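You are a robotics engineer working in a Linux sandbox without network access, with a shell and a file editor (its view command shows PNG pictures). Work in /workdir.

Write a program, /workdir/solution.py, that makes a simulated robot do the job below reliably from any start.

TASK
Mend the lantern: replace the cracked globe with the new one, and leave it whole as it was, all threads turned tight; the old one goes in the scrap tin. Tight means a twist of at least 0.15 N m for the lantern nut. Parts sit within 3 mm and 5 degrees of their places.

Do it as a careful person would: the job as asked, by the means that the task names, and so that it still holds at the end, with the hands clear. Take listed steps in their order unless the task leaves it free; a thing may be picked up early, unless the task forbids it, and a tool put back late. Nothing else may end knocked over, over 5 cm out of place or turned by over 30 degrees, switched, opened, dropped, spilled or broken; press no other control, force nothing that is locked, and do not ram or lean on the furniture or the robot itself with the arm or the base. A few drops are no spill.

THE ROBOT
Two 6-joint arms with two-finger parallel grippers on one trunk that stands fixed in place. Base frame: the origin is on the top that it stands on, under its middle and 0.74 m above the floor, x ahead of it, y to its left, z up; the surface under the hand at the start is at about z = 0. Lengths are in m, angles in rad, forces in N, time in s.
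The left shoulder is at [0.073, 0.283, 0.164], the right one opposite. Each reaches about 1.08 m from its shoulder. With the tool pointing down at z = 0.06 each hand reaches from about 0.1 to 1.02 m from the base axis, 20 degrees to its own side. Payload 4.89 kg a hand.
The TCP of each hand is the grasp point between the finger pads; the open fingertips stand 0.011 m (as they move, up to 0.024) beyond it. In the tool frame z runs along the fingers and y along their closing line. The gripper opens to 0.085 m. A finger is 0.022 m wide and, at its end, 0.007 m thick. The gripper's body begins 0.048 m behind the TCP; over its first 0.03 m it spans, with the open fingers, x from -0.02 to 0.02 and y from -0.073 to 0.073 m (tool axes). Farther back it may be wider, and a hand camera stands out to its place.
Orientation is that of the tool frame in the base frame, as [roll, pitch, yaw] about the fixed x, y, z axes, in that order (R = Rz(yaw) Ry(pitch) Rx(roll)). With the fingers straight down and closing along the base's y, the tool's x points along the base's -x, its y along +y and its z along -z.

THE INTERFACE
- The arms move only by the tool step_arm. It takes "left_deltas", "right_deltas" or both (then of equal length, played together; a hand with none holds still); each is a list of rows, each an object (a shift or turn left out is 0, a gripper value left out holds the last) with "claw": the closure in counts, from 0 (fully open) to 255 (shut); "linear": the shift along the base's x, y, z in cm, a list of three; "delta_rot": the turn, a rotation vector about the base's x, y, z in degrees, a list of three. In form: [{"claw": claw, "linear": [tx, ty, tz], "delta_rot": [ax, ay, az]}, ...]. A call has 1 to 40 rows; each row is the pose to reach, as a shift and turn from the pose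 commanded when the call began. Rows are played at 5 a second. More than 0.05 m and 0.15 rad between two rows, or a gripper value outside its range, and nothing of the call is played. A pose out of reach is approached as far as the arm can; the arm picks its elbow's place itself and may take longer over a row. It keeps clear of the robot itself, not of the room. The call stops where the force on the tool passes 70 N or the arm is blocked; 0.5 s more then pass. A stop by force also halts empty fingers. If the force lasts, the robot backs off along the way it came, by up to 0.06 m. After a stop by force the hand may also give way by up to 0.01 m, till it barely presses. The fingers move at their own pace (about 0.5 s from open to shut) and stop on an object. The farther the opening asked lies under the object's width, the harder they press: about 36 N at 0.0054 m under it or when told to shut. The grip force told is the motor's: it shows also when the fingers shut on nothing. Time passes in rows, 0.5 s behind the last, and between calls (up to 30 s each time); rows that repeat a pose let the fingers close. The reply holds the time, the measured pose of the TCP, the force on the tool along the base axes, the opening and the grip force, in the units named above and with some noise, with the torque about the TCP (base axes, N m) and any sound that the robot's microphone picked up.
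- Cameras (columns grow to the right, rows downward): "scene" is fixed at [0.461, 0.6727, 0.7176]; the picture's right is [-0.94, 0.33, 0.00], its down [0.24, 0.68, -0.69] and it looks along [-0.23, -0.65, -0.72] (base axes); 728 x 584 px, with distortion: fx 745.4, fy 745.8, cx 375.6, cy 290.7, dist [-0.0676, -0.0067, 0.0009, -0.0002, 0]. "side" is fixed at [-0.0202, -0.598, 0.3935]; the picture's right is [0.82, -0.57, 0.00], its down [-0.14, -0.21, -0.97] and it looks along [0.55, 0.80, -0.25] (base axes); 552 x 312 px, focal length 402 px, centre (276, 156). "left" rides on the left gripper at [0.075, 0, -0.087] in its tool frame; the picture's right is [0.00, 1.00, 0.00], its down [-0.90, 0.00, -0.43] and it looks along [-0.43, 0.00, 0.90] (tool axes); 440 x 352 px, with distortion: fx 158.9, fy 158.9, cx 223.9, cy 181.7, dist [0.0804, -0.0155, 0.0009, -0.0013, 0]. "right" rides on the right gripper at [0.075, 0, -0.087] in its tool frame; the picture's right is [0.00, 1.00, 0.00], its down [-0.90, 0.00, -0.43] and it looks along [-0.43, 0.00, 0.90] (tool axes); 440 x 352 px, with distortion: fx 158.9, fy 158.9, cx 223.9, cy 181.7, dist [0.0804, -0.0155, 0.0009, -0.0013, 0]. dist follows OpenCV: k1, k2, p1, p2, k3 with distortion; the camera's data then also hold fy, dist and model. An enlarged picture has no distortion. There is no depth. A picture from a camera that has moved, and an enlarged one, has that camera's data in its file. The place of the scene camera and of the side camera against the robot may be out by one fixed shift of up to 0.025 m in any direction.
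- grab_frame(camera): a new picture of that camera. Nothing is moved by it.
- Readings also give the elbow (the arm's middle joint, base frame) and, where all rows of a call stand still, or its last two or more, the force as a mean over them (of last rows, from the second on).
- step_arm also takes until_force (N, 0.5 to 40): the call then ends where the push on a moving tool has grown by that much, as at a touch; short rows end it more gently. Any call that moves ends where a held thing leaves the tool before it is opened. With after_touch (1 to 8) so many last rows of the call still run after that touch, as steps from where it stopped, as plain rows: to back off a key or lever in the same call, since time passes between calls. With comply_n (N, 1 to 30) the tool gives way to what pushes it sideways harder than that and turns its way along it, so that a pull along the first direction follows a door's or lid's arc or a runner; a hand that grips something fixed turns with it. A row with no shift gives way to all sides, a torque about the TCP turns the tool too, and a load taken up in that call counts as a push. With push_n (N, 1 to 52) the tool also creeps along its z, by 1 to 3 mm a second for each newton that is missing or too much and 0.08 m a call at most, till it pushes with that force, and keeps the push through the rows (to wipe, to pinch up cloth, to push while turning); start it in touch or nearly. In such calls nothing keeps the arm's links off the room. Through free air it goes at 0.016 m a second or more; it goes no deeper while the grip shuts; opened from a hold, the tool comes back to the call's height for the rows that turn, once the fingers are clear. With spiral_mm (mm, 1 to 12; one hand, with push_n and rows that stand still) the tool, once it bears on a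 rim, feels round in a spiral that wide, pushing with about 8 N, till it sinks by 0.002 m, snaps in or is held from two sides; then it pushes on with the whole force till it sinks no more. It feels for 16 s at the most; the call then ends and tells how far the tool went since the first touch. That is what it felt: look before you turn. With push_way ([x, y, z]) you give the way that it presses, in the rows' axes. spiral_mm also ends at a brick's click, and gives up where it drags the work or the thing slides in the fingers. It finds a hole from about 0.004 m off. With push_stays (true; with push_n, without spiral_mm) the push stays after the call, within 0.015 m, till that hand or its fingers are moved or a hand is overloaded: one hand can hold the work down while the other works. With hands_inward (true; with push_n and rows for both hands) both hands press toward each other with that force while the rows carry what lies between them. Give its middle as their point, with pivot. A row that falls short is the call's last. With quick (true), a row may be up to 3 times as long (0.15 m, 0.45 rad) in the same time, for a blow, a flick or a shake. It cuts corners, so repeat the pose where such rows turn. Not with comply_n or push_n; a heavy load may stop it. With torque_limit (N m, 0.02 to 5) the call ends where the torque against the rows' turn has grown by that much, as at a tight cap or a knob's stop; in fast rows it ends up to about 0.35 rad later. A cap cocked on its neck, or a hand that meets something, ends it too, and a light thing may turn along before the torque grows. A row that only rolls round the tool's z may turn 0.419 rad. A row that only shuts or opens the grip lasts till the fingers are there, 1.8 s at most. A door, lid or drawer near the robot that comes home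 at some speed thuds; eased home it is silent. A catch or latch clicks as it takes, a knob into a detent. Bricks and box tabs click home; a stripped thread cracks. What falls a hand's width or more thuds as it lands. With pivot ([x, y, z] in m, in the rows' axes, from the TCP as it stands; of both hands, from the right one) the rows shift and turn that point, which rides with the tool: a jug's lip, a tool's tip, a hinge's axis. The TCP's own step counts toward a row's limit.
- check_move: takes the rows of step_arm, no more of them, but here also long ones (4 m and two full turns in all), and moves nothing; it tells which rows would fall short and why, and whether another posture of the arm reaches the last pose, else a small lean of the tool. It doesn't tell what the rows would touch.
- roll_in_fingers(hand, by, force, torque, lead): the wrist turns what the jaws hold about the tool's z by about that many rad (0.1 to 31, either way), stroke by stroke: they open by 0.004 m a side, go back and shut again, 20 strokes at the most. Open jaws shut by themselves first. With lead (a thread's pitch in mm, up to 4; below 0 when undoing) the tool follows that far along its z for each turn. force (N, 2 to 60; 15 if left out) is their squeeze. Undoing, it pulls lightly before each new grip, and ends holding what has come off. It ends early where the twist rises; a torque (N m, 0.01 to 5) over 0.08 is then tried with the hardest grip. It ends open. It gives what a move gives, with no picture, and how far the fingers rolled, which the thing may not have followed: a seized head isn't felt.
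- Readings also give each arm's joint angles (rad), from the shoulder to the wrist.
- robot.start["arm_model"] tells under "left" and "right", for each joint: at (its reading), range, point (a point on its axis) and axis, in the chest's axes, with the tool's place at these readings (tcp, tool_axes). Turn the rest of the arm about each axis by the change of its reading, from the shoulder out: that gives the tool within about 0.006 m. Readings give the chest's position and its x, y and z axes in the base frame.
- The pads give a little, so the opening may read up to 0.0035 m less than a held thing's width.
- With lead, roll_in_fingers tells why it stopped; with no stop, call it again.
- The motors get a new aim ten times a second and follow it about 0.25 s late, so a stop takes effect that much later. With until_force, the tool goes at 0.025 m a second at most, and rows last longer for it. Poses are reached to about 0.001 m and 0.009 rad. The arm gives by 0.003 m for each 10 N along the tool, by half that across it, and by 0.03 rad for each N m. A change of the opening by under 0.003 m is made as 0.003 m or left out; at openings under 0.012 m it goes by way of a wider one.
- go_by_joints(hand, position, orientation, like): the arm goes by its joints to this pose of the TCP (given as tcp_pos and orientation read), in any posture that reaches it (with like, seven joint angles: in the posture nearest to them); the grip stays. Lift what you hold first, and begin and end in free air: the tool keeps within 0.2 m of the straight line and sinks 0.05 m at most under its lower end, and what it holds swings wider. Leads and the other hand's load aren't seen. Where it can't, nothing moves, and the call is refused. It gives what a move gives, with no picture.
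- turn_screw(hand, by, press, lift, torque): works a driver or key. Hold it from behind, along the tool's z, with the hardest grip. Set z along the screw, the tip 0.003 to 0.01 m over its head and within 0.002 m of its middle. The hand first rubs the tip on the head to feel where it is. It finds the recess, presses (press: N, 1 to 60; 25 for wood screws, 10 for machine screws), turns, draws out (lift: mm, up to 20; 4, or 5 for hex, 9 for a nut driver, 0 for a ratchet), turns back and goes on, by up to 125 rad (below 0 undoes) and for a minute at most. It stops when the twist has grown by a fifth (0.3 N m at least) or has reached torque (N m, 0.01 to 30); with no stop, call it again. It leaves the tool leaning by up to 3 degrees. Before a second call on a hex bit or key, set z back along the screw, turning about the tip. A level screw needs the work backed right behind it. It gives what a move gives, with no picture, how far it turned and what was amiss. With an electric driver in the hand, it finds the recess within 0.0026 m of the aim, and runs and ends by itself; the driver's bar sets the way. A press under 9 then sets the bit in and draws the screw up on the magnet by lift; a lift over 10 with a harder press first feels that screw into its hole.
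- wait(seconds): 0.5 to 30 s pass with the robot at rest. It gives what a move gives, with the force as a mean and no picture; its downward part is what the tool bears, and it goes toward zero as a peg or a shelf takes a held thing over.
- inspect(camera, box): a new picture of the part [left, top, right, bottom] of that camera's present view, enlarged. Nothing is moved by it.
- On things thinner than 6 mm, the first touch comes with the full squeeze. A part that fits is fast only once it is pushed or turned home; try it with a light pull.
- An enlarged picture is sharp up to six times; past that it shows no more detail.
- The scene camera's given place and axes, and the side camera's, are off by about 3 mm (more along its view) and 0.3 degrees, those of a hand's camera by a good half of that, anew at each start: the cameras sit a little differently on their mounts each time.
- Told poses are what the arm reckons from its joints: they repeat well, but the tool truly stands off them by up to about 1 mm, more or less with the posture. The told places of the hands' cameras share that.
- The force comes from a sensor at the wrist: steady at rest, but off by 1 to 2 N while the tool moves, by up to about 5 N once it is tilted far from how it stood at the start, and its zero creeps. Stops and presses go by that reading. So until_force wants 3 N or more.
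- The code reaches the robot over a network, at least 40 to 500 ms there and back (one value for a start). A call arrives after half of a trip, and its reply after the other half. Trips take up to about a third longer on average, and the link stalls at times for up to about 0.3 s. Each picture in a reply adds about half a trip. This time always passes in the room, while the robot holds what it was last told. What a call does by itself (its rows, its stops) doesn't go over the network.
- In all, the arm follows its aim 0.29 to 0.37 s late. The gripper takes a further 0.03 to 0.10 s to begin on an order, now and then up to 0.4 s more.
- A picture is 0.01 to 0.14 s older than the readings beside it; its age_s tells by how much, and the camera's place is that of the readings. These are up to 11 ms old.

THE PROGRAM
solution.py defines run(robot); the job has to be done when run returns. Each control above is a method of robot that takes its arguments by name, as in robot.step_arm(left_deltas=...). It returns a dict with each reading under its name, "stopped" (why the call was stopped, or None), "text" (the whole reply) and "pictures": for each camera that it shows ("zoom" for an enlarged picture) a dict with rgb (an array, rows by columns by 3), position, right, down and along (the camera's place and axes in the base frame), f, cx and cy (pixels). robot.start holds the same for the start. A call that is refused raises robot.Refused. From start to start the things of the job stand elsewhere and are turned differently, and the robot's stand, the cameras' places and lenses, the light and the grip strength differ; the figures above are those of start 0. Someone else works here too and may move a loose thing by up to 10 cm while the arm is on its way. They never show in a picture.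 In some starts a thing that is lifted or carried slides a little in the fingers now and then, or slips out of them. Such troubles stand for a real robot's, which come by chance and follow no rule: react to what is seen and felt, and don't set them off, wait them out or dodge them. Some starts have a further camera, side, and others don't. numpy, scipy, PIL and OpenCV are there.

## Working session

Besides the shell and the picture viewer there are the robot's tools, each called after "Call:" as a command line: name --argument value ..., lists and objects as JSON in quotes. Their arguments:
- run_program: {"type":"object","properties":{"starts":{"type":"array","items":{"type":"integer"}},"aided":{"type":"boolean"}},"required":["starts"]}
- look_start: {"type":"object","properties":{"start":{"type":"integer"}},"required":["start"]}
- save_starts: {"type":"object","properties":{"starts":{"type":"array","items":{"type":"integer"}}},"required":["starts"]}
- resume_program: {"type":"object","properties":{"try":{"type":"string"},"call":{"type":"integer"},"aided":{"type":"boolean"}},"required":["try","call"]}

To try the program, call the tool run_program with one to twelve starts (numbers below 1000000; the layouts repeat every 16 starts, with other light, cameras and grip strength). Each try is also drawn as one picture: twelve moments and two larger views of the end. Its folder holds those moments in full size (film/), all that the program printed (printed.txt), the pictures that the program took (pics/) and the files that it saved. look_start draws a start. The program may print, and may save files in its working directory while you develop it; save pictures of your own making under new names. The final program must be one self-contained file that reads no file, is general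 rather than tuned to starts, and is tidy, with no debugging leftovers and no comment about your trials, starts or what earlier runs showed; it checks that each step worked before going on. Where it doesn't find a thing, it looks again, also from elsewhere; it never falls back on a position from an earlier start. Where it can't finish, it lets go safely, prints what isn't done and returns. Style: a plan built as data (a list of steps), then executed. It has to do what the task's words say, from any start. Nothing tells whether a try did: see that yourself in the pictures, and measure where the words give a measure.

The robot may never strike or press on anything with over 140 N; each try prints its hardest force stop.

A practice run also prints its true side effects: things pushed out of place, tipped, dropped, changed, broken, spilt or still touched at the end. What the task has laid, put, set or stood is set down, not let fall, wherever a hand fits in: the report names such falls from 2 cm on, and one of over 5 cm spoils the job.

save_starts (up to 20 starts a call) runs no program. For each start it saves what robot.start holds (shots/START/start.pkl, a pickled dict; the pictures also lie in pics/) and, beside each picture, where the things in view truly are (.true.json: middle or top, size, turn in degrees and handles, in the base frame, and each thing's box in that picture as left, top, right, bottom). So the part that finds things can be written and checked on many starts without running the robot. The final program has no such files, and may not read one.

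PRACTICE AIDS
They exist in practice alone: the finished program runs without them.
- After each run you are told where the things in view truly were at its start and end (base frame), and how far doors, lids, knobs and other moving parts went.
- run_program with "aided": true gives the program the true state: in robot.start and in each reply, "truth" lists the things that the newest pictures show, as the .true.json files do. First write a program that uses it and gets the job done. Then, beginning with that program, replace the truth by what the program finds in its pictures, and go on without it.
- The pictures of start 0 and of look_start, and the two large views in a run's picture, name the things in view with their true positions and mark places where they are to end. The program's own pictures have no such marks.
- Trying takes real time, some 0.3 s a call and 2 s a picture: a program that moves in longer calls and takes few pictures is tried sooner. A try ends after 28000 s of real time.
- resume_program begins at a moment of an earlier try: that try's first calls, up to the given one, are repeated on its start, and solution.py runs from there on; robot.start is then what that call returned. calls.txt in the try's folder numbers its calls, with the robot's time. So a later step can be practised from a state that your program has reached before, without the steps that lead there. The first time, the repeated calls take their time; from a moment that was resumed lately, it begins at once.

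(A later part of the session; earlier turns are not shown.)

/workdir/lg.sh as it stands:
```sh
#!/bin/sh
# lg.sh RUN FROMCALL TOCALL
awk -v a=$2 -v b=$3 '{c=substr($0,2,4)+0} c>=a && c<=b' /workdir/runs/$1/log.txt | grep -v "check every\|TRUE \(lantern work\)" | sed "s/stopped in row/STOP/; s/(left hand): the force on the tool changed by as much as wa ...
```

```bash
cd /workdir; ./lg.sh 022_start1 128 192 | cut -c1-170 | grep -v "   check \|examine\|locate\|picture" | tail -62
```

```text
[ 143 392.7] arm 12 [0.5134, -0.0888, 0.3199] yaw -109.7 F [-0.3, -0.7, -0.1] Mz 0.0 w 0.0339 g 0.1 
[ 144 392.7] how_it_lies [0.3893 0.0364 0.1634] -> ([0.3884 0.0332 0.142 ] y-0.6 t10.1) q 0.19 cpu 30
[ 145 399.6] arm 17 [0.389, 0.0369, 0.3799] yaw 0.1 F [-0.1, -0.8, -0.3] Mz 0.0 w 0.0339 g 0.1 
[ 146 399.6] suspects second nut . -> [[0.356, 0.01, 0.049], [0.376, 0.075, 0.147], [0.399, 0.083, 0.016], [0.354, 0.019, 0.155]] 
[ 147 403.6] arm 9 [0.4049, -0.0461, 0.3201] yaw -49.0 F [0.1, 0.3, 0.0] Mz -0.01 w 0.0339 g 0.1 
[ 149 405.9] arm 7 [0.2834, -0.1507, 0.3195] yaw -48.9 F [0.6, -0.1, 0.3] Mz 0.0 w 0.0339 g 0.1 
[ 151 409.2] arm 12 [0.5255, 0.0588, 0.3198] yaw -49.0 F [-0.5, -0.4, 0.2] Mz -0.01 w 0.0339 g 0.0 
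[ 152 409.2] how_it_lies [0.3559 0.0105 0.0494] -> ([0.3526 0.0126 0.0621] y-128.3 t94.5) q 0.19 cpu 35
[ 153 414.6] arm 8 [0.3728, 0.0004, 0.3201] yaw -92.6 F [0.3, -0.4, 0.0] Mz 0.0 w 0.0339 g 0.1 
[ 155 416.9] arm 7 [0.213, 0.0066, 0.3198] yaw -92.5 F [-0.1, -0.6, 0.1] Mz 0.0 w 0.0339 g 0.0 
[ 157 420.2] arm 12 [0.5329, -0.0064, 0.3202] yaw -92.1 F [0.1, -0.3, -0.2] Mz 0.0 w 0.0339 g 0.1 
[ 158 420.2] how_it_lies [0.3761 0.0749 0.1475] -> ([0.3875 0.076 0.1673] y1.2 t2.7) q 0.13 cpu 37
[ 159 425.1] arm 7 [0.3777, 0.0112, 0.3201] yaw -106.0 F [0.6, -0.5, -0.1] Mz -0.02 w 0.0339 g 0.1 
[ 161 427.4] arm 7 [0.2242, 0.0544, 0.32] yaw -105.9 F [0.2, -0.6, -0.3] Mz -0.01 w 0.0339 g 0.0 
[ 163 430.7] arm 12 [0.5316, -0.0326, 0.3195] yaw -105.9 F [0.3, -0.1, 0.4] Mz -0.01 w 0.0339 g 0.2 
[ 164 430.7] how_it_lies [0.3988 0.0826 0.0162] -> ([0.3951 0.0855 0.0253] y98.1 t90.7) q 0.65 cpu 40
[ 165 430.7] roomiest second nut [..] -> ([0.4044 0.0889 0.0426] y4.3 t30.0) 
[ 166 435.1] arm 2 [0.5315, -0.0326, 0.3196] yaw -105.9 F [0.1, -0.3, 0.0] Mz -0.01 w 0.0381 g 0.0 
[ 167 439.4] arm 18 [0.42, 0.0952, 0.2553] yaw 4.5 tilt 30 F [-0.4, -0.6, -0.4] Mz -0.02 w 0.0381 g 0.0 
[ 168 447.8] arm 38 uf [0.4207, 0.0952, 0.0726] yaw 4.4 tilt 30 F [-0.6, -0.9, -0.1] Mz -0.02 w 0.0381 g 0.0 
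[ 169 450.2] arm 8 uf [0.4036, 0.0893, 0.0424] yaw 4.4 tilt 30 F [-0.5, -0.5, 0.2] Mz 0.0 w 0.0381 g 0.1 
[ 169 450.2] TRUE globe [0.402, 0.183, 0.059] yaw -8.0 tilt 4 [0.011, 0.106]
[ 170 451.5] arm 2 [0.4039, 0.0894, 0.0429] yaw 4.4 tilt 30 F [-0.2, -0.8, 0.1] Mz -0.04 w 0.0267 g 18.6 
[ 170 451.5] TRUE globe [0.402, 0.183, 0.058] yaw -8.0 tilt 3 [0.011, 0.106]
[ 170 451.5] TRUE lantern nut [0.397, 0.086, 0.026] yaw 98.0 tilt 90 [0.008, 0.044]
[ 171 454.1] arm 9 uf [0.404, 0.0892, 0.057] yaw 4.4 F [0.3, -0.1, -1.3] Mz -0.02 w 0.0267 g 18.9 
[ 171 454.1] TRUE globe [0.403, 0.18, 0.057] yaw -11.0 tilt 0 [0.012, 0.102]
[ 171 454.1] TRUE lantern nut [0.406, 0.089, 0.039] yaw 44.0 tilt 119 [0.019, 0.059]
[ 172 457.9] arm 15 [0.404, 0.0898, 0.2553] yaw 4.4 F [-0.1, -0.6, -0.7] Mz -0.01 w 0.0267 g 19.1 
[ 172 457.9] TRUE lantern hood [0.308, -0.032, 0.154] yaw -31.0 tilt 25 [0.101, 0.206]
[ 172 457.9] TRUE lantern nut [0.406, 0.09, 0.237] yaw 44.0 tilt 119 [0.217, 0.257]
[ 172 457.9] TRUE cracked globe [0.373, -0.009, 0.097] yaw -109.0 tilt 0 [0.052, 0.142]
[ 172 457.9] gather second nut -> None 
[ 172 457.9] regain second nut -> None 
[ 173 457.9] check_grip -> None ([-0.0016 0.0001 -0.0263] y93.7 t122.4)
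[ 174 462.4] arm 17 [0.3997, 0.2008, 0.4201] yaw 115.0 F [0.0, -0.4, -1.2] Mz -0.02 w 0.0267 g 18.5 
[ 174 462.4] TRUE lantern nut [0.399, 0.202, 0.402] yaw 154.0 tilt 120 [0.382, 0.422]
[ 175 464.9] arm 9 [0.3852, 0.0319, 0.4317] yaw 114.5 tilt 49 F [-0.4, -1.2, 0.0] Mz 0.14 w 0.0267 g 18.8 
[ 175 464.9] TRUE lantern nut [0.39, 0.021, 0.418] yaw -115.0 tilt 70 [0.398, 0.438]
[ 176 464.9] check_grip -> None ([-0.0016 0.0001 -0.0263] y93.7 t122.4)
[ 177 466.8] RARM 2 [0.5004, -0.4503, 0.38] yaw 0.0 F [-0.8, 0.6, -0.3] Mz 0.0 w 0.0381 g 0.0 
[ 178 469.7] RARM 11 [0.3998, -0.2001, 0.4198] yaw 24.7 F [-0.1, -0.3, -0.2] Mz 0.01 w 0.0381 g 0.0 
[ 179 472.9] RARM 12 [0.4321, -0.0703, 0.4429] yaw 24.8 tilt 73 F [0.9, 1.8, -0.2] Mz 0.33 w 0.0381 g 0.1 
[ 180 477.3] RARM 18 uf [0.3998, -0.0004, 0.4194] yaw 24.9 tilt 74 F [1.0, 1.8, 0.0] Mz 0.33 w 0.0381 g 0.2 
[ 181 478.6] RARM 2 [0.3999, -0.0002, 0.422] yaw 24.8 tilt 74 F [0.6, 0.9, 8.7] Mz 0.39 w 0.0267 g 18.8 
[ 181 478.6] TRUE lantern nut [0.391, 0.02, 0.416] yaw -116.0 tilt 71 [0.395, 0.436]
[ 182 480.8] arm 2 [0.3856, 0.0312, 0.429] yaw 114.6 tilt 49 F [-1.0, -2.0, 0.2] Mz 0.22 w 0.0393 g 0.1 
[ 182 480.8] TRUE lantern nut [0.39, 0.02, 0.413] yaw -116.0 tilt 71 [0.393, 0.434]
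[ 183 483.4] arm 9 [0.3592, 0.0861, 0.4847] yaw 114.7 tilt 49 F [-0.9, -1.7, 1.1] Mz 0.21 w 0.0393 g 0.0 
[ 184 485.9] arm 9 [0.3996, 0.2009, 0.42] yaw 114.7 F [-0.7, -1.1, 0.4] Mz 0.0 w 0.0393 g 0.0 
[ 185 490.3] arm 18 [0.4992, 0.4504, 0.3804] yaw 0.1 F [-0.4, -0.8, 0.3] Mz -0.01 w 0.0393 g 0.0 
[ 186 493.1] RARM 10 [0.4319, -0.0703, 0.4421] yaw 24.9 tilt 73 F [0.8, 2.1, -0.9] Mz 0.35 w 0.0267 g 19.2 
[ 186 493.1] TRUE lantern nut [0.423, -0.05, 0.436] yaw -116.0 tilt 71 [0.415, 0.456]
[ 187 496.2] RARM 12 [0.4002, -0.1999, 0.4201] yaw 24.9 F [-0.1, 0.0, -1.1] Mz 0.0 w 0.0267 g 18.9 
[ 187 496.2] TRUE lantern nut [0.4, -0.2, 0.397] yaw -87.0 tilt 3 [0.388, 0.406]
[ 187 496.2] hand_over -> None 
[ 188 496.2] parking_pose second nut -> ([0.4062 0.2993 0.0428] y30.0 t0.3) 
[ 189 500.9] RARM 19 [0.4058, 0.2995, 0.2548] yaw 29.8 F [-0.5, -0.5, -1.2] Mz 0.01 w 0.0267 g 19.0 
[ 189 500.9] TRUE lantern nut [0.406, 0.3, 0.232] yaw -82.0 tilt 2 [0.223, 0.24]
[ 190 500.9] spot new globe . -> True ([0.402 0.1802 0.102 ] y-0.0 t0.0) [0.7, 0.7, 0.4]
[ 191 500.9] PRINT Trying to unscrew the second nut: the second nut doesn't lie in the fingers as it should.
[ 192 502.6] RARM 1 [0.4059, 0.2993, 0.2549] yaw 29.8 F [-0.4, -0.8, -1.3] Mz 0.0 w 0.0267 g 18.9 
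```

```bash
cd /workdir && ./lg.sh 022_start12 70 250 | cut -c1-170 | grep "TRUE\|how_it\|roomiest\|uf\|PRINT" | head -70
```

```text
[ 70 195.2] TRUE lantern nut [0.532, 0.127, 0.013] yaw -83.0 tilt 90 [-0.006, 0.032]
[ 73 200.4] PRINT Trying to unscrew the first nut: (test) the thing left the tool.
[ 83 213.2] how_it_lies [0.346 0.1528 0.1634] -> ([0.3433 0.1547 0.1435] y-0.0 t7.4) q 0.20 cpu 28
[ 91 231.0] how_it_lies [0.3133 0.1696 0.059 ] -> ([0.3119 0.1714 0.0568] y-40.3 t89.3) q 0.23 cpu 32
[ 97 243.3] how_it_lies [0.5323 0.1256 0.0153] -> ([0.5343 0.1278 0.0143] y97.9 t90.0) q 0.49 cpu 35
[ 98 243.3] roomiest first nut [..] -> ([0.5243 0.1278 0.0316] y10.5 t30.0) 
[ 101 259.4] arm 40 uf [0.5067, 0.1281, 0.0851] yaw 10.5 tilt 31 F [0.5, 1.3, 1.5] Mz -0.11 w 0.0384 g 0.1 STOP 40 (left hand): the arm was blocked (forearm on something 
[ 101 259.4] TRUE lantern hood [0.326, 0.196, 0.169] yaw -66.0 tilt 0 [0.143, 0.195]
[ 101 259.4] TRUE scrap tin [0.374, -0.031, 0.024] yaw -92.0 tilt 0 [0.012, 0.037]
[ 101 259.4] PRINT Trying to unscrew the first nut: the fingers met something on their way to the first nut.
[ 113 279.0] how_it_lies [0.5343 0.1278 0.0143] -> ([0.534 0.1278 0.0141] y97.0 t91.6) q 0.49 cpu 38
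[ 114 279.0] roomiest first nut [..] -> ([0.524 0.1278 0.0314] y9.4 t30.0) 
[ 117 295.3] arm 40 uf [0.5066, 0.128, 0.0845] yaw 9.6 tilt 31 F [0.4, 0.7, 2.0] Mz -0.05 w 0.0384 g 0.1 STOP 40 (left hand): the arm was blocked (forearm on something ou
[ 117 295.3] PRINT Trying to unscrew the first nut: the fingers met something on their way to the first nut.
[ 129 315.2] how_it_lies [0.534 0.1278 0.0141] -> ([0.5343 0.1274 0.0136] y97.0 t90.1) q 0.60 cpu 41
[ 130 315.2] roomiest first nut [..] -> ([0.5243 0.1274 0.0309] y9.4 t30.0) 
[ 133 331.4] arm 40 uf [0.5061, 0.1282, 0.0847] yaw 9.4 tilt 31 F [0.3, 1.7, 2.0] Mz -0.13 w 0.0384 g 0.1 STOP 40 (left hand): the arm was blocked (forearm on something o
[ 133 331.4] PRINT Trying to unscrew the first nut: the fingers met something on their way to the first nut.
[ 145 350.9] how_it_lies [0.5343 0.1274 0.0136] -> ([0.5343 0.1278 0.0144] y97.0 t90.0) q 0.57 cpu 44
[ 146 350.9] roomiest first nut [..] -> ([0.5243 0.1278 0.0317] y-170.7 t30.0) 
[ 149 370.4] arm 40 uf [0.506, 0.129, 0.0846] yaw -170.4 tilt 31 F [0.1, 1.0, 2.0] Mz -0.07 w 0.0384 g 0.0 STOP 40 (left hand): the arm was blocked (forearm on something 
[ 149 370.4] PRINT Trying to unscrew the first nut: the fingers met something on their way to the first nut.
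[ 161 392.8] how_it_lies [0.5343 0.1278 0.0144] -> ([0.5343 0.1278 0.0142] y97.2 t90.3) q 0.59 cpu 47
[ 162 392.8] roomiest first nut [..] -> ([0.5243 0.1278 0.0315] y9.5 t30.0) 
[ 165 408.8] arm 40 uf [0.5062, 0.128, 0.0835] yaw 9.9 tilt 30 F [0.6, 0.3, 1.7] Mz -0.02 w 0.0384 g 0.1 STOP 40 (left hand): the arm was blocked (forearm on something ou
[ 165 408.8] TRUE lantern nut [0.307, 0.24, 0.155] yaw -66.0 tilt 0 [0.147, 0.163]
[ 165 408.8] PRINT Trying to unscrew the first nut: the fingers met something on their way to the first nut.
[ 177 428.5] how_it_lies [0.5343 0.1278 0.0142] -> ([0.5348 0.1281 0.0151] y97.0 t89.4) q 0.49 cpu 49
[ 178 428.5] roomiest first nut [..] -> ([0.5248 0.1281 0.0325] y-170.8 t30.0) 
[ 181 447.8] arm 40 uf [0.507, 0.1286, 0.0838] yaw -170.2 tilt 30 F [-0.2, 0.8, 1.8] Mz -0.08 w 0.0384 g 0.0 STOP 40 (left hand): the arm was blocked (forearm on somethin
[ 181 447.8] TRUE lantern nut [0.307, 0.239, 0.155] yaw -66.0 tilt 0 [0.147, 0.163]
[ 181 447.8] TRUE cracked globe [0.326, 0.195, 0.097] yaw -66.0 tilt 0 [0.052, 0.142]
[ 181 447.8] PRINT Trying to unscrew the first nut: the fingers met something on their way to the first nut.
[ 193 470.2] how_it_lies [0.5348 0.1281 0.0151] -> ([0.5346 0.128 0.0151] y97.0 t89.5) q 0.55 cpu 52
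[ 194 470.2] roomiest first nut [..] -> ([0.5246 0.128 0.0324] y9.2 t30.0) 
[ 197 486.5] arm 40 uf [0.5069, 0.1285, 0.0835] yaw 9.5 tilt 30 F [0.9, 0.3, 1.6] Mz -0.03 w 0.0384 g 0.2 STOP 40 (left hand): the arm was blocked (forearm on something o
[ 197 486.5] TRUE cracked globe [0.327, 0.195, 0.097] yaw -66.0 tilt 0 [0.052, 0.142]
[ 197 486.5] PRINT Trying to unscrew the first nut: the fingers met something on their way to the first nut.
[ 209 506.3] how_it_lies [0.5346 0.128 0.0151] -> ([0.5344 0.1279 0.0136] y97.0 t89.9) q 0.59 cpu 55
[ 210 506.3] roomiest first nut [..] -> ([0.5244 0.1279 0.0309] y-170.7 t30.0) 
[ 213 526.0] arm 40 uf [0.5067, 0.1283, 0.0848] yaw -170.5 tilt 31 F [0.2, 0.3, 1.7] Mz -0.03 w 0.0384 g 0.1 STOP 40 (left hand): the arm was blocked (forearm on somethin
[ 213 526.0] TRUE lantern tank [0.326, 0.195, 0.086] yaw -66.0 tilt 0 [0.012, 0.159]
[ 213 526.0] TRUE lantern hood [0.326, 0.195, 0.169] yaw -66.0 tilt 0 [0.143, 0.195]
[ 213 526.0] PRINT Trying to unscrew the first nut: the fingers met something on their way to the first nut.
[ 214 527.0] TRUE lantern hood [0.326, 0.195, 0.17] yaw -66.0 tilt 0 [0.144, 0.196]
[ 225 548.4] how_it_lies [0.5344 0.1279 0.0136] -> ([0.5343 0.1284 0.0156] y97.1 t90.4) q 0.54 cpu 58
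[ 226 548.4] roomiest first nut [..] -> ([0.5293 0.1371 0.0329] y12.6 t30.0) 
[ 229 564.3] arm 40 uf [0.5203, 0.1516, 0.0635] yaw 12.5 tilt 30 F [0.6, 0.4, 1.9] Mz -0.04 w 0.0384 g 0.0 ['hardest press of base, trunk or arm so far: 73 N', 'stops so 
[ 230 566.9] arm 9 uf [0.5291, 0.1361, 0.0332] yaw 12.5 tilt 30 F [-0.5, 0.8, 2.4] Mz 0.04 w 0.0384 g 0.0 ['hardest press of base, trunk or arm so far: 73 N', 'stops so f
[ 231 568.3] TRUE lantern nut [0.532, 0.126, 0.014] yaw -84.0 tilt 90 [-0.005, 0.032]
[ 232 570.9] arm 9 uf [0.5291, 0.1363, 0.0477] yaw 12.5 F [0.0, -0.5, -0.8] Mz -0.03 w 0.0281 g 23.0 ['hardest press of base, trunk or arm so far: 73 N', 'stops so far: 8
[ 232 570.9] TRUE lantern nut [0.526, 0.135, 0.025] yaw -80.0 tilt 101 [0.007, 0.043]
[ 233 574.7] TRUE lantern nut [0.525, 0.135, 0.233] yaw -80.0 tilt 101 [0.215, 0.25]
[ 235 578.5] TRUE lantern nut [0.398, 0.202, 0.397] yaw -158.0 tilt 101 [0.379, 0.415]
[ 236 580.7] TRUE lantern nut [0.391, 0.018, 0.41] yaw -152.0 tilt 60 [0.391, 0.428]
[ 237 580.7] TRUE lantern nut [0.391, 0.018, 0.41] yaw -152.0 tilt 61 [0.391, 0.428]
[ 239 585.5] TRUE lantern nut [0.391, 0.018, 0.409] yaw -152.0 tilt 61 [0.391, 0.428]
[ 241 592.7] RARM 18 uf [0.4001, -0.0005, 0.4204] yaw 25.1 tilt 60 F [2.4, -0.5, 0.1] Mz 0.3 w 0.0384 g 0.0 ['hardest press of base, trunk or arm so far: 73 N', 'stops so
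[ 242 594.7] TRUE lantern nut [0.391, 0.018, 0.409] yaw -150.0 tilt 61 [0.39, 0.427]
[ 243 596.1] TRUE lantern nut [0.391, 0.018, 0.408] yaw -150.0 tilt 61 [0.39, 0.427]
[ 247 606.9] TRUE lantern nut [0.42, -0.045, 0.448] yaw -150.0 tilt 61 [0.429, 0.467]
[ 248 609.6] TRUE lantern nut [0.4, -0.201, 0.397] yaw -144.0 tilt 1 [0.388, 0.405]
[ 249 609.6] TRUE lantern nut [0.4, -0.2, 0.397] yaw -144.0 tilt 1 [0.388, 0.405]
[ 250 614.2] TRUE lantern nut [0.439, 0.099, 0.231] yaw 101.0 tilt 1 [0.223, 0.24]
```

```bash
cd /workdir; ls; wc -l src/*; cat build.sh; cat src/a_head.py src/d_hand.py
```

```text
__pycache__
build.sh
dev.py
ed.py
final.py
lg.sh
mk_resume.py
mont.py
o1.txt
o2.txt
pics
runs
shots
solution.py
src
src_v1
src_v2
src_v3
src_v4
start0
t_cal2.py
t_col.py
t_dim.py
t_fall.py
t_fall_lib.py
t_find.py
t_grip.py
t_hand.py
t_kin.py
t_kin2.py
t_lib.py
t_log.py
t_rec.py
t_stuck.py
t_top.py
t_x.py
t_y.py
truth.py
vis0.py
x_drop.py
x_hand.py
x_insert.py
x_reach.py
x_slip.py
x_stuck.py
zp.py
   43 src/a_head.py
  250 src/b_vision.py
  227 src/c_shapes.py
  186 src/d_hand.py
  734 src/e_job.py
   41 src/f_plan.py
   40 src/x_resume.py
   79 src/z_dev.py
 1600 total
#!/bin/sh
cd /workdir
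cat src/a_head.py src/b_vision.py src/c_shapes.py src/d_hand.py src/e_job.py src/f_plan.py > final.py
if [ "$1" = final ]; then cp final.py solution.py; else cat final.py src/z_dev.py $1 > solution.py; fi
python3 -c "import solution" && rm -f log.txt; wc -l solution.py
"""Mends the lantern with one hand and the camera on it.

The nuts and the hood come off and wait on the work board, the cracked globe goes into the scrap tin, the new
one onto the tank, and the hood and the nuts go back. PLAN, at the end, lists the steps. Lengths are in metres,
angles in degrees, forces in newtons and twists in newton metres.
"""
from dataclasses import dataclass, replace
from functools import partial
from itertools import product
from typing import Callable

import cv2
import numpy as np
from scipy.optimize import least_squares
from scipy.spatial.transform import Rotation

BOARD_TOP = 0.012
TIN_FLOOR = 0.016
TIN_RIM = 0.037
ROD_SPAN = 0.048        # from the lantern's axis to each rod
ROD_TIP = 0.160
NUT_TIGHT = 0.163       # height of a nut's top when it is screwed home ...
NUT_LOOSE = 0.1695      # ... and when it rests on the start of the thread
NUT_NEARLY_OFF = NUT_LOOSE - 0.0007
HOOD_SEAT = 0.1476      # height of the top of the hood's plate
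GLOBE_SEAT = 0.142      # height of the globe's upper rim
TWISTS = (0.24, 0.22, 0.2, 0.18)    # for the nuts, in case the fingers slip; 0.15 counts as tight
CARRY_HEIGHT = 0.255    # with the hand here, all that it carries clears the lantern
LOOKOUT_HEIGHT = 0.28
CLOSE_LOOK_HEIGHT = 0.32
SURVEY_HEIGHT = 0.38
MEETING = np.array([0.4, 0.0, 0.42])    # where one hand gives a part to the other
BACK_OFF = 0.08
WORK_AREA = ((0.36, 0.1), (0.36, 0.28), (0.36, -0.1), (0.28, 0.18), (0.44, 0.0))
FAINT_EDGE = 3.0        # in grey levels for each pixel
GLARE = 215
TRIES = 12


class Setback(Exception):
    """Something went otherwise than planned; the step may be tried again."""




# ---------------------------------------------------------------- the hands

FINGERS_DOWN = Rotation.from_euler("y", 180, degrees=True)
FULL_OPENING = 0.085
LIGHT_TOUCH = 4.0
FIRM_TOUCH = 6.0
EASY_YAW = -45.0        # the middle of the left wrist's range; the right one mirrors it


def claw(opening):
    return int(round(255 * (1 - opening / FULL_OPENING)))


def hand_bulk(opening, pose):
    """Upright cylinders (x, y, bottom, radius) that enclose the hand at a pose."""
    fingers = [(0, side * (opening / 2 + out), bottom, radius)
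               for side in (-1, 1) for out, bottom, radius in ((0.004, -0.024, 0.012), (0.015, 0.01, 0.02))]
    body = [(0, -0.03, 0.045, 0.025), (0, 0.03, 0.045, 0.025), *((0, 0, z, 0.05) for z in (0.07, 0.12, 0.17, 0.22))]
    cylinders = np.array(fingers + body + [(-0.082, 0, 0.068, 0.032), (-0.06, 0, 0.11, 0.032), (0.045, 0, 0.09, 0.035)])
    dips = np.sin(np.radians(pose.tilt)) * cylinders[:, 3:] * UP
    return np.hstack([pose.apply(cylinders[:, :3]) - dips, cylinders[:, 3:]])


def ways_to_take(axis):
    """The hand's rotations, from above or aslant, in which the fingers close square to an axis."""
    for lean, towards, side in product((1, 15, 30), range(0, 360, 20), (-1, 1)):
        approach = Rotation.from_euler("yz", [lean, towards], degrees=True).apply(UP)
        closing = side * np.cross(approach, axis)
        closing /= np.linalg.norm(closing)
        yield Rotation.from_matrix(np.column_stack([np.cross(closing, approach), closing, approach]))


def camera_pose(picture):
    return Pose(np.array(picture["position"]),
                Rotation.from_matrix(np.column_stack([picture[axis] for axis in ("right", "down", "along")])))


def easy_yaw(yaw):
    """Of a yaw and its opposite, the one that is nearer the middle of the wrist's range."""
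    return EASY_YAW + wrap(yaw - EASY_YAW, 180)


def yaws_like(yaw, period):
    """The yaws in the wrist's range that differ from one by whole periods."""
    yaws = easy_yaw(yaw) + np.arange(-180, 181, period)
    return yaws[np.abs(yaws - EASY_YAW) <= (115 if period > 90 else 90)]


class Hand:
    """One arm with its gripper and camera. Its pose is upright when the fingers point down and close along y."""

    def __init__(self, robot, side):
        self.robot, self.side, self.reading = robot, side, robot.start
        self.outward = 1 if side == "left" else -1
        self.base = np.array(robot.start["arm_model"][side]["point"][0])
        self.reading_error, self.looks = np.zeros(3), []
        self.pose = self.aim = self.measured_pose()
        self.poses_averaged = 1
        self.lens = robot.start["pictures"][side]
        self.camera = self.pose.inverse() * camera_pose(self.lens)
        self.mount_error = np.zeros(6)

    def read(self, name):
        return self.reading[f"{self.side}_{name}"]

    def measured_pose(self):
        return Pose(self.read("tcp_pos") - self.reading_error,
                    Rotation.from_euler("xyz", self.read("orientation")) * FINGERS_DOWN)

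    def wound(self, pose):
        """How far the wrist is from the middle of its range at a pose."""
        return wrap(pose.yaw - self.outward * EASY_YAW)

    def way_to(self, goal):
        """The shift in cm and the turn in degrees that lead to a pose, the long way round if the wrist needs it."""
        turn = (goal.rotation * self.aim.rotation.inv()).as_rotvec(degrees=True)
        if abs(turn[2]) > 90 and abs(self.wound(self.aim) + turn[2]) > 180:
            turn *= 1 - 360 / np.linalg.norm(turn)
        return 100 * (goal.position - self.aim.position), turn

    def is_at(self, goal):
        shift, turn = self.way_to(goal)
        return np.linalg.norm(shift) < 0.2 and np.linalg.norm(turn) < 1.5

    def play(self, rows, **options):
        """Plays rows; tells whether a force or torque limit among the options ended them.

        Rows count from the commanded pose, which isn't told, and the measured one scatters round it. So the
        commanded pose is followed through the rows and averaged with what is measured.
        """
        self.reading = self.robot.step_arm(**{f"{self.side}_deltas": rows}, **options)
        self.pose, stopped = self.measured_pose(), self.reading["stopped"]
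        shift, turn = (np.array(rows[-1].get(key, np.zeros(3))) for key in ("linear", "delta_rot"))
        self.aim = Pose(self.aim.position + shift / 100, Rotation.from_rotvec(turn, degrees=True) * self.aim.rotation)
        self.poses_averaged = min(self.poses_averaged + 1, 6) if self.is_at(self.pose) and not stopped else 1
        shift, turn = (way / self.poses_averaged for way in self.way_to(self.pose))
        self.aim = Pose(self.aim.position + shift / 100, Rotation.from_rotvec(turn, degrees=True) * self.aim.rotation)
        if stopped and (not options or "left the tool" in stopped):
            raise Setback(stopped.split(";")[0])
        return bool(stopped)

    def move(self, goal, pace=0.03, **options):
        shift, turn = self.way_to(goal)
        count = int(min(38, max(np.linalg.norm(shift) / (100 * pace), np.linalg.norm(turn) / 7))) + 1
        rows = [{"linear": list(k / count * shift), "delta_rot": list(k / count * turn)} for k in range(1, count + 1)]
        return self.play(rows + rows[-1:], **options)

    def feel(self, goal, pace=0.005, **options):
        """Moves gently; tells whether it touched something on the way."""
        return self.move(goal, pace, until_force=LIGHT_TOUCH, **options)

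    def wiggle(self, radius):
        """Goes once round a small level circle while pressing down."""
        round_trip = circle(100 * radius, 0.0, 10)[:, :3]
        self.play([{"linear": list(point)} for point in round_trip] + [{}] * 2, push_n=FIRM_TOUCH)

    def rise(self, height=CARRY_HEIGHT):
        if self.aim.position[2] < height - 0.002:
            self.move(self.aim.at(height), pace=0.015)

    def travel(self, goal):
        """Goes over everything to a pose in free air."""
        if flat_distance(self.pose.position, goal.position) > 0.03 or np.linalg.norm(self.way_to(goal)[1]) > 20:
            self.rise()
            self.move(goal.at(max(CARRY_HEIGHT, goal.position[2])))
        shift, turn = self.way_to(goal)
        if np.linalg.norm(shift) > 0.1 or np.linalg.norm(turn) > 1:
            self.move(goal, pace=0.02)

    def stand_by(self, yaw):
        """Goes upright to its own side of the place where the hands meet."""
        self.travel(upright(MEETING + [0, 0.2 * self.outward, 0], yaw))

    def straighten(self):
        """If the hand leans far over, backs it out along its fingers and brings it upright."""
        if self.aim.tilt > 25:
            self.move(self.aim * upright(BACK_OFF * UP), pace=0.01)
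            self.stand_by(self.aim.yaw)

    def rest(self):
        """Goes out of the other arm's way."""
        self.straighten()
        self.rise(SURVEY_HEIGHT)
        self.travel(upright([0.5, 0.45 * self.outward, SURVEY_HEIGHT]))

    def reaches(self, goal):
        ways = map(self.way_to, (goal.at(CARRY_HEIGHT), goal.raised(-0.005)))
        rows = [{"linear": list(shift), "delta_rot": list(turn)} for shift, turn in ways]
        return "hand would fall short" not in self.robot.check_move(**{f"{self.side}_deltas": rows})["text"]

    def grip(self, opening):
        self.play([{"claw": claw(opening)}] * 2)

    def holds(self, width):
        return self.read("gripper_force") > 6 and abs(self.read("grip_width") - width) < 0.005

    def look(self, point, half):
        """An enlarged view of what lies within half of a point."""
        x, y, z = (self.pose * self.camera).inverse().apply(point)
        aside = np.array([x, y]) / max(z, 0.02)
        size = np.array(self.lens["rgb"].shape[1::-1])
        bulge = 1 + self.lens.get("dist", [0])[0] * min(aside @ aside, 2)
        middle = np.clip([self.lens["cx"], self.lens["cy"]] + self.lens["f"] * aside * bulge, 20, size - 20)
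        reach = max(30, half * self.lens["f"] / max(z, 0.02)) * size / size[1]
        box = [*np.maximum(middle - reach, 0), *np.minimum(middle + reach, size)]
        picture = self.robot.inspect(camera=self.side, box=[int(edge) for edge in box])["pictures"]["zoom"]
        self.pose = camera_pose(picture) * self.camera.inverse()
        self.looks.append((self.pose.rotation, picture["position"] - self.read("tcp_pos")))
        return View(picture, self.mount_error)

    def peer(self, point, height, yaw, half, aside=0.0):
        """A view with the camera straight over a point, or that far to one side of it."""
        x, y, _ = self.camera.position
        self.travel(upright(at_height(point, height), yaw) * upright([-x, aside - y, 0]))
        return self.look(point, half)

    def align(self):
        """Makes the told places of the tool and of the camera agree, from the looks taken at several turns."""
        terms = np.vstack([np.hstack([rotation.as_matrix(), -np.eye(3)]) for rotation, _ in self.looks])
        gaps = np.concatenate([apart - rotation.apply(self.camera.position) for rotation, apart in self.looks])
        change = np.linalg.solve(terms.T @ terms + 0.05 * np.eye(6), terms.T @ gaps)
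        self.camera, self.reading_error = Pose(self.camera.position + change[:3], self.camera.rotation), change[3:]
        self.pose = self.aim = self.measured_pose()
        self.poses_averaged = 1
```

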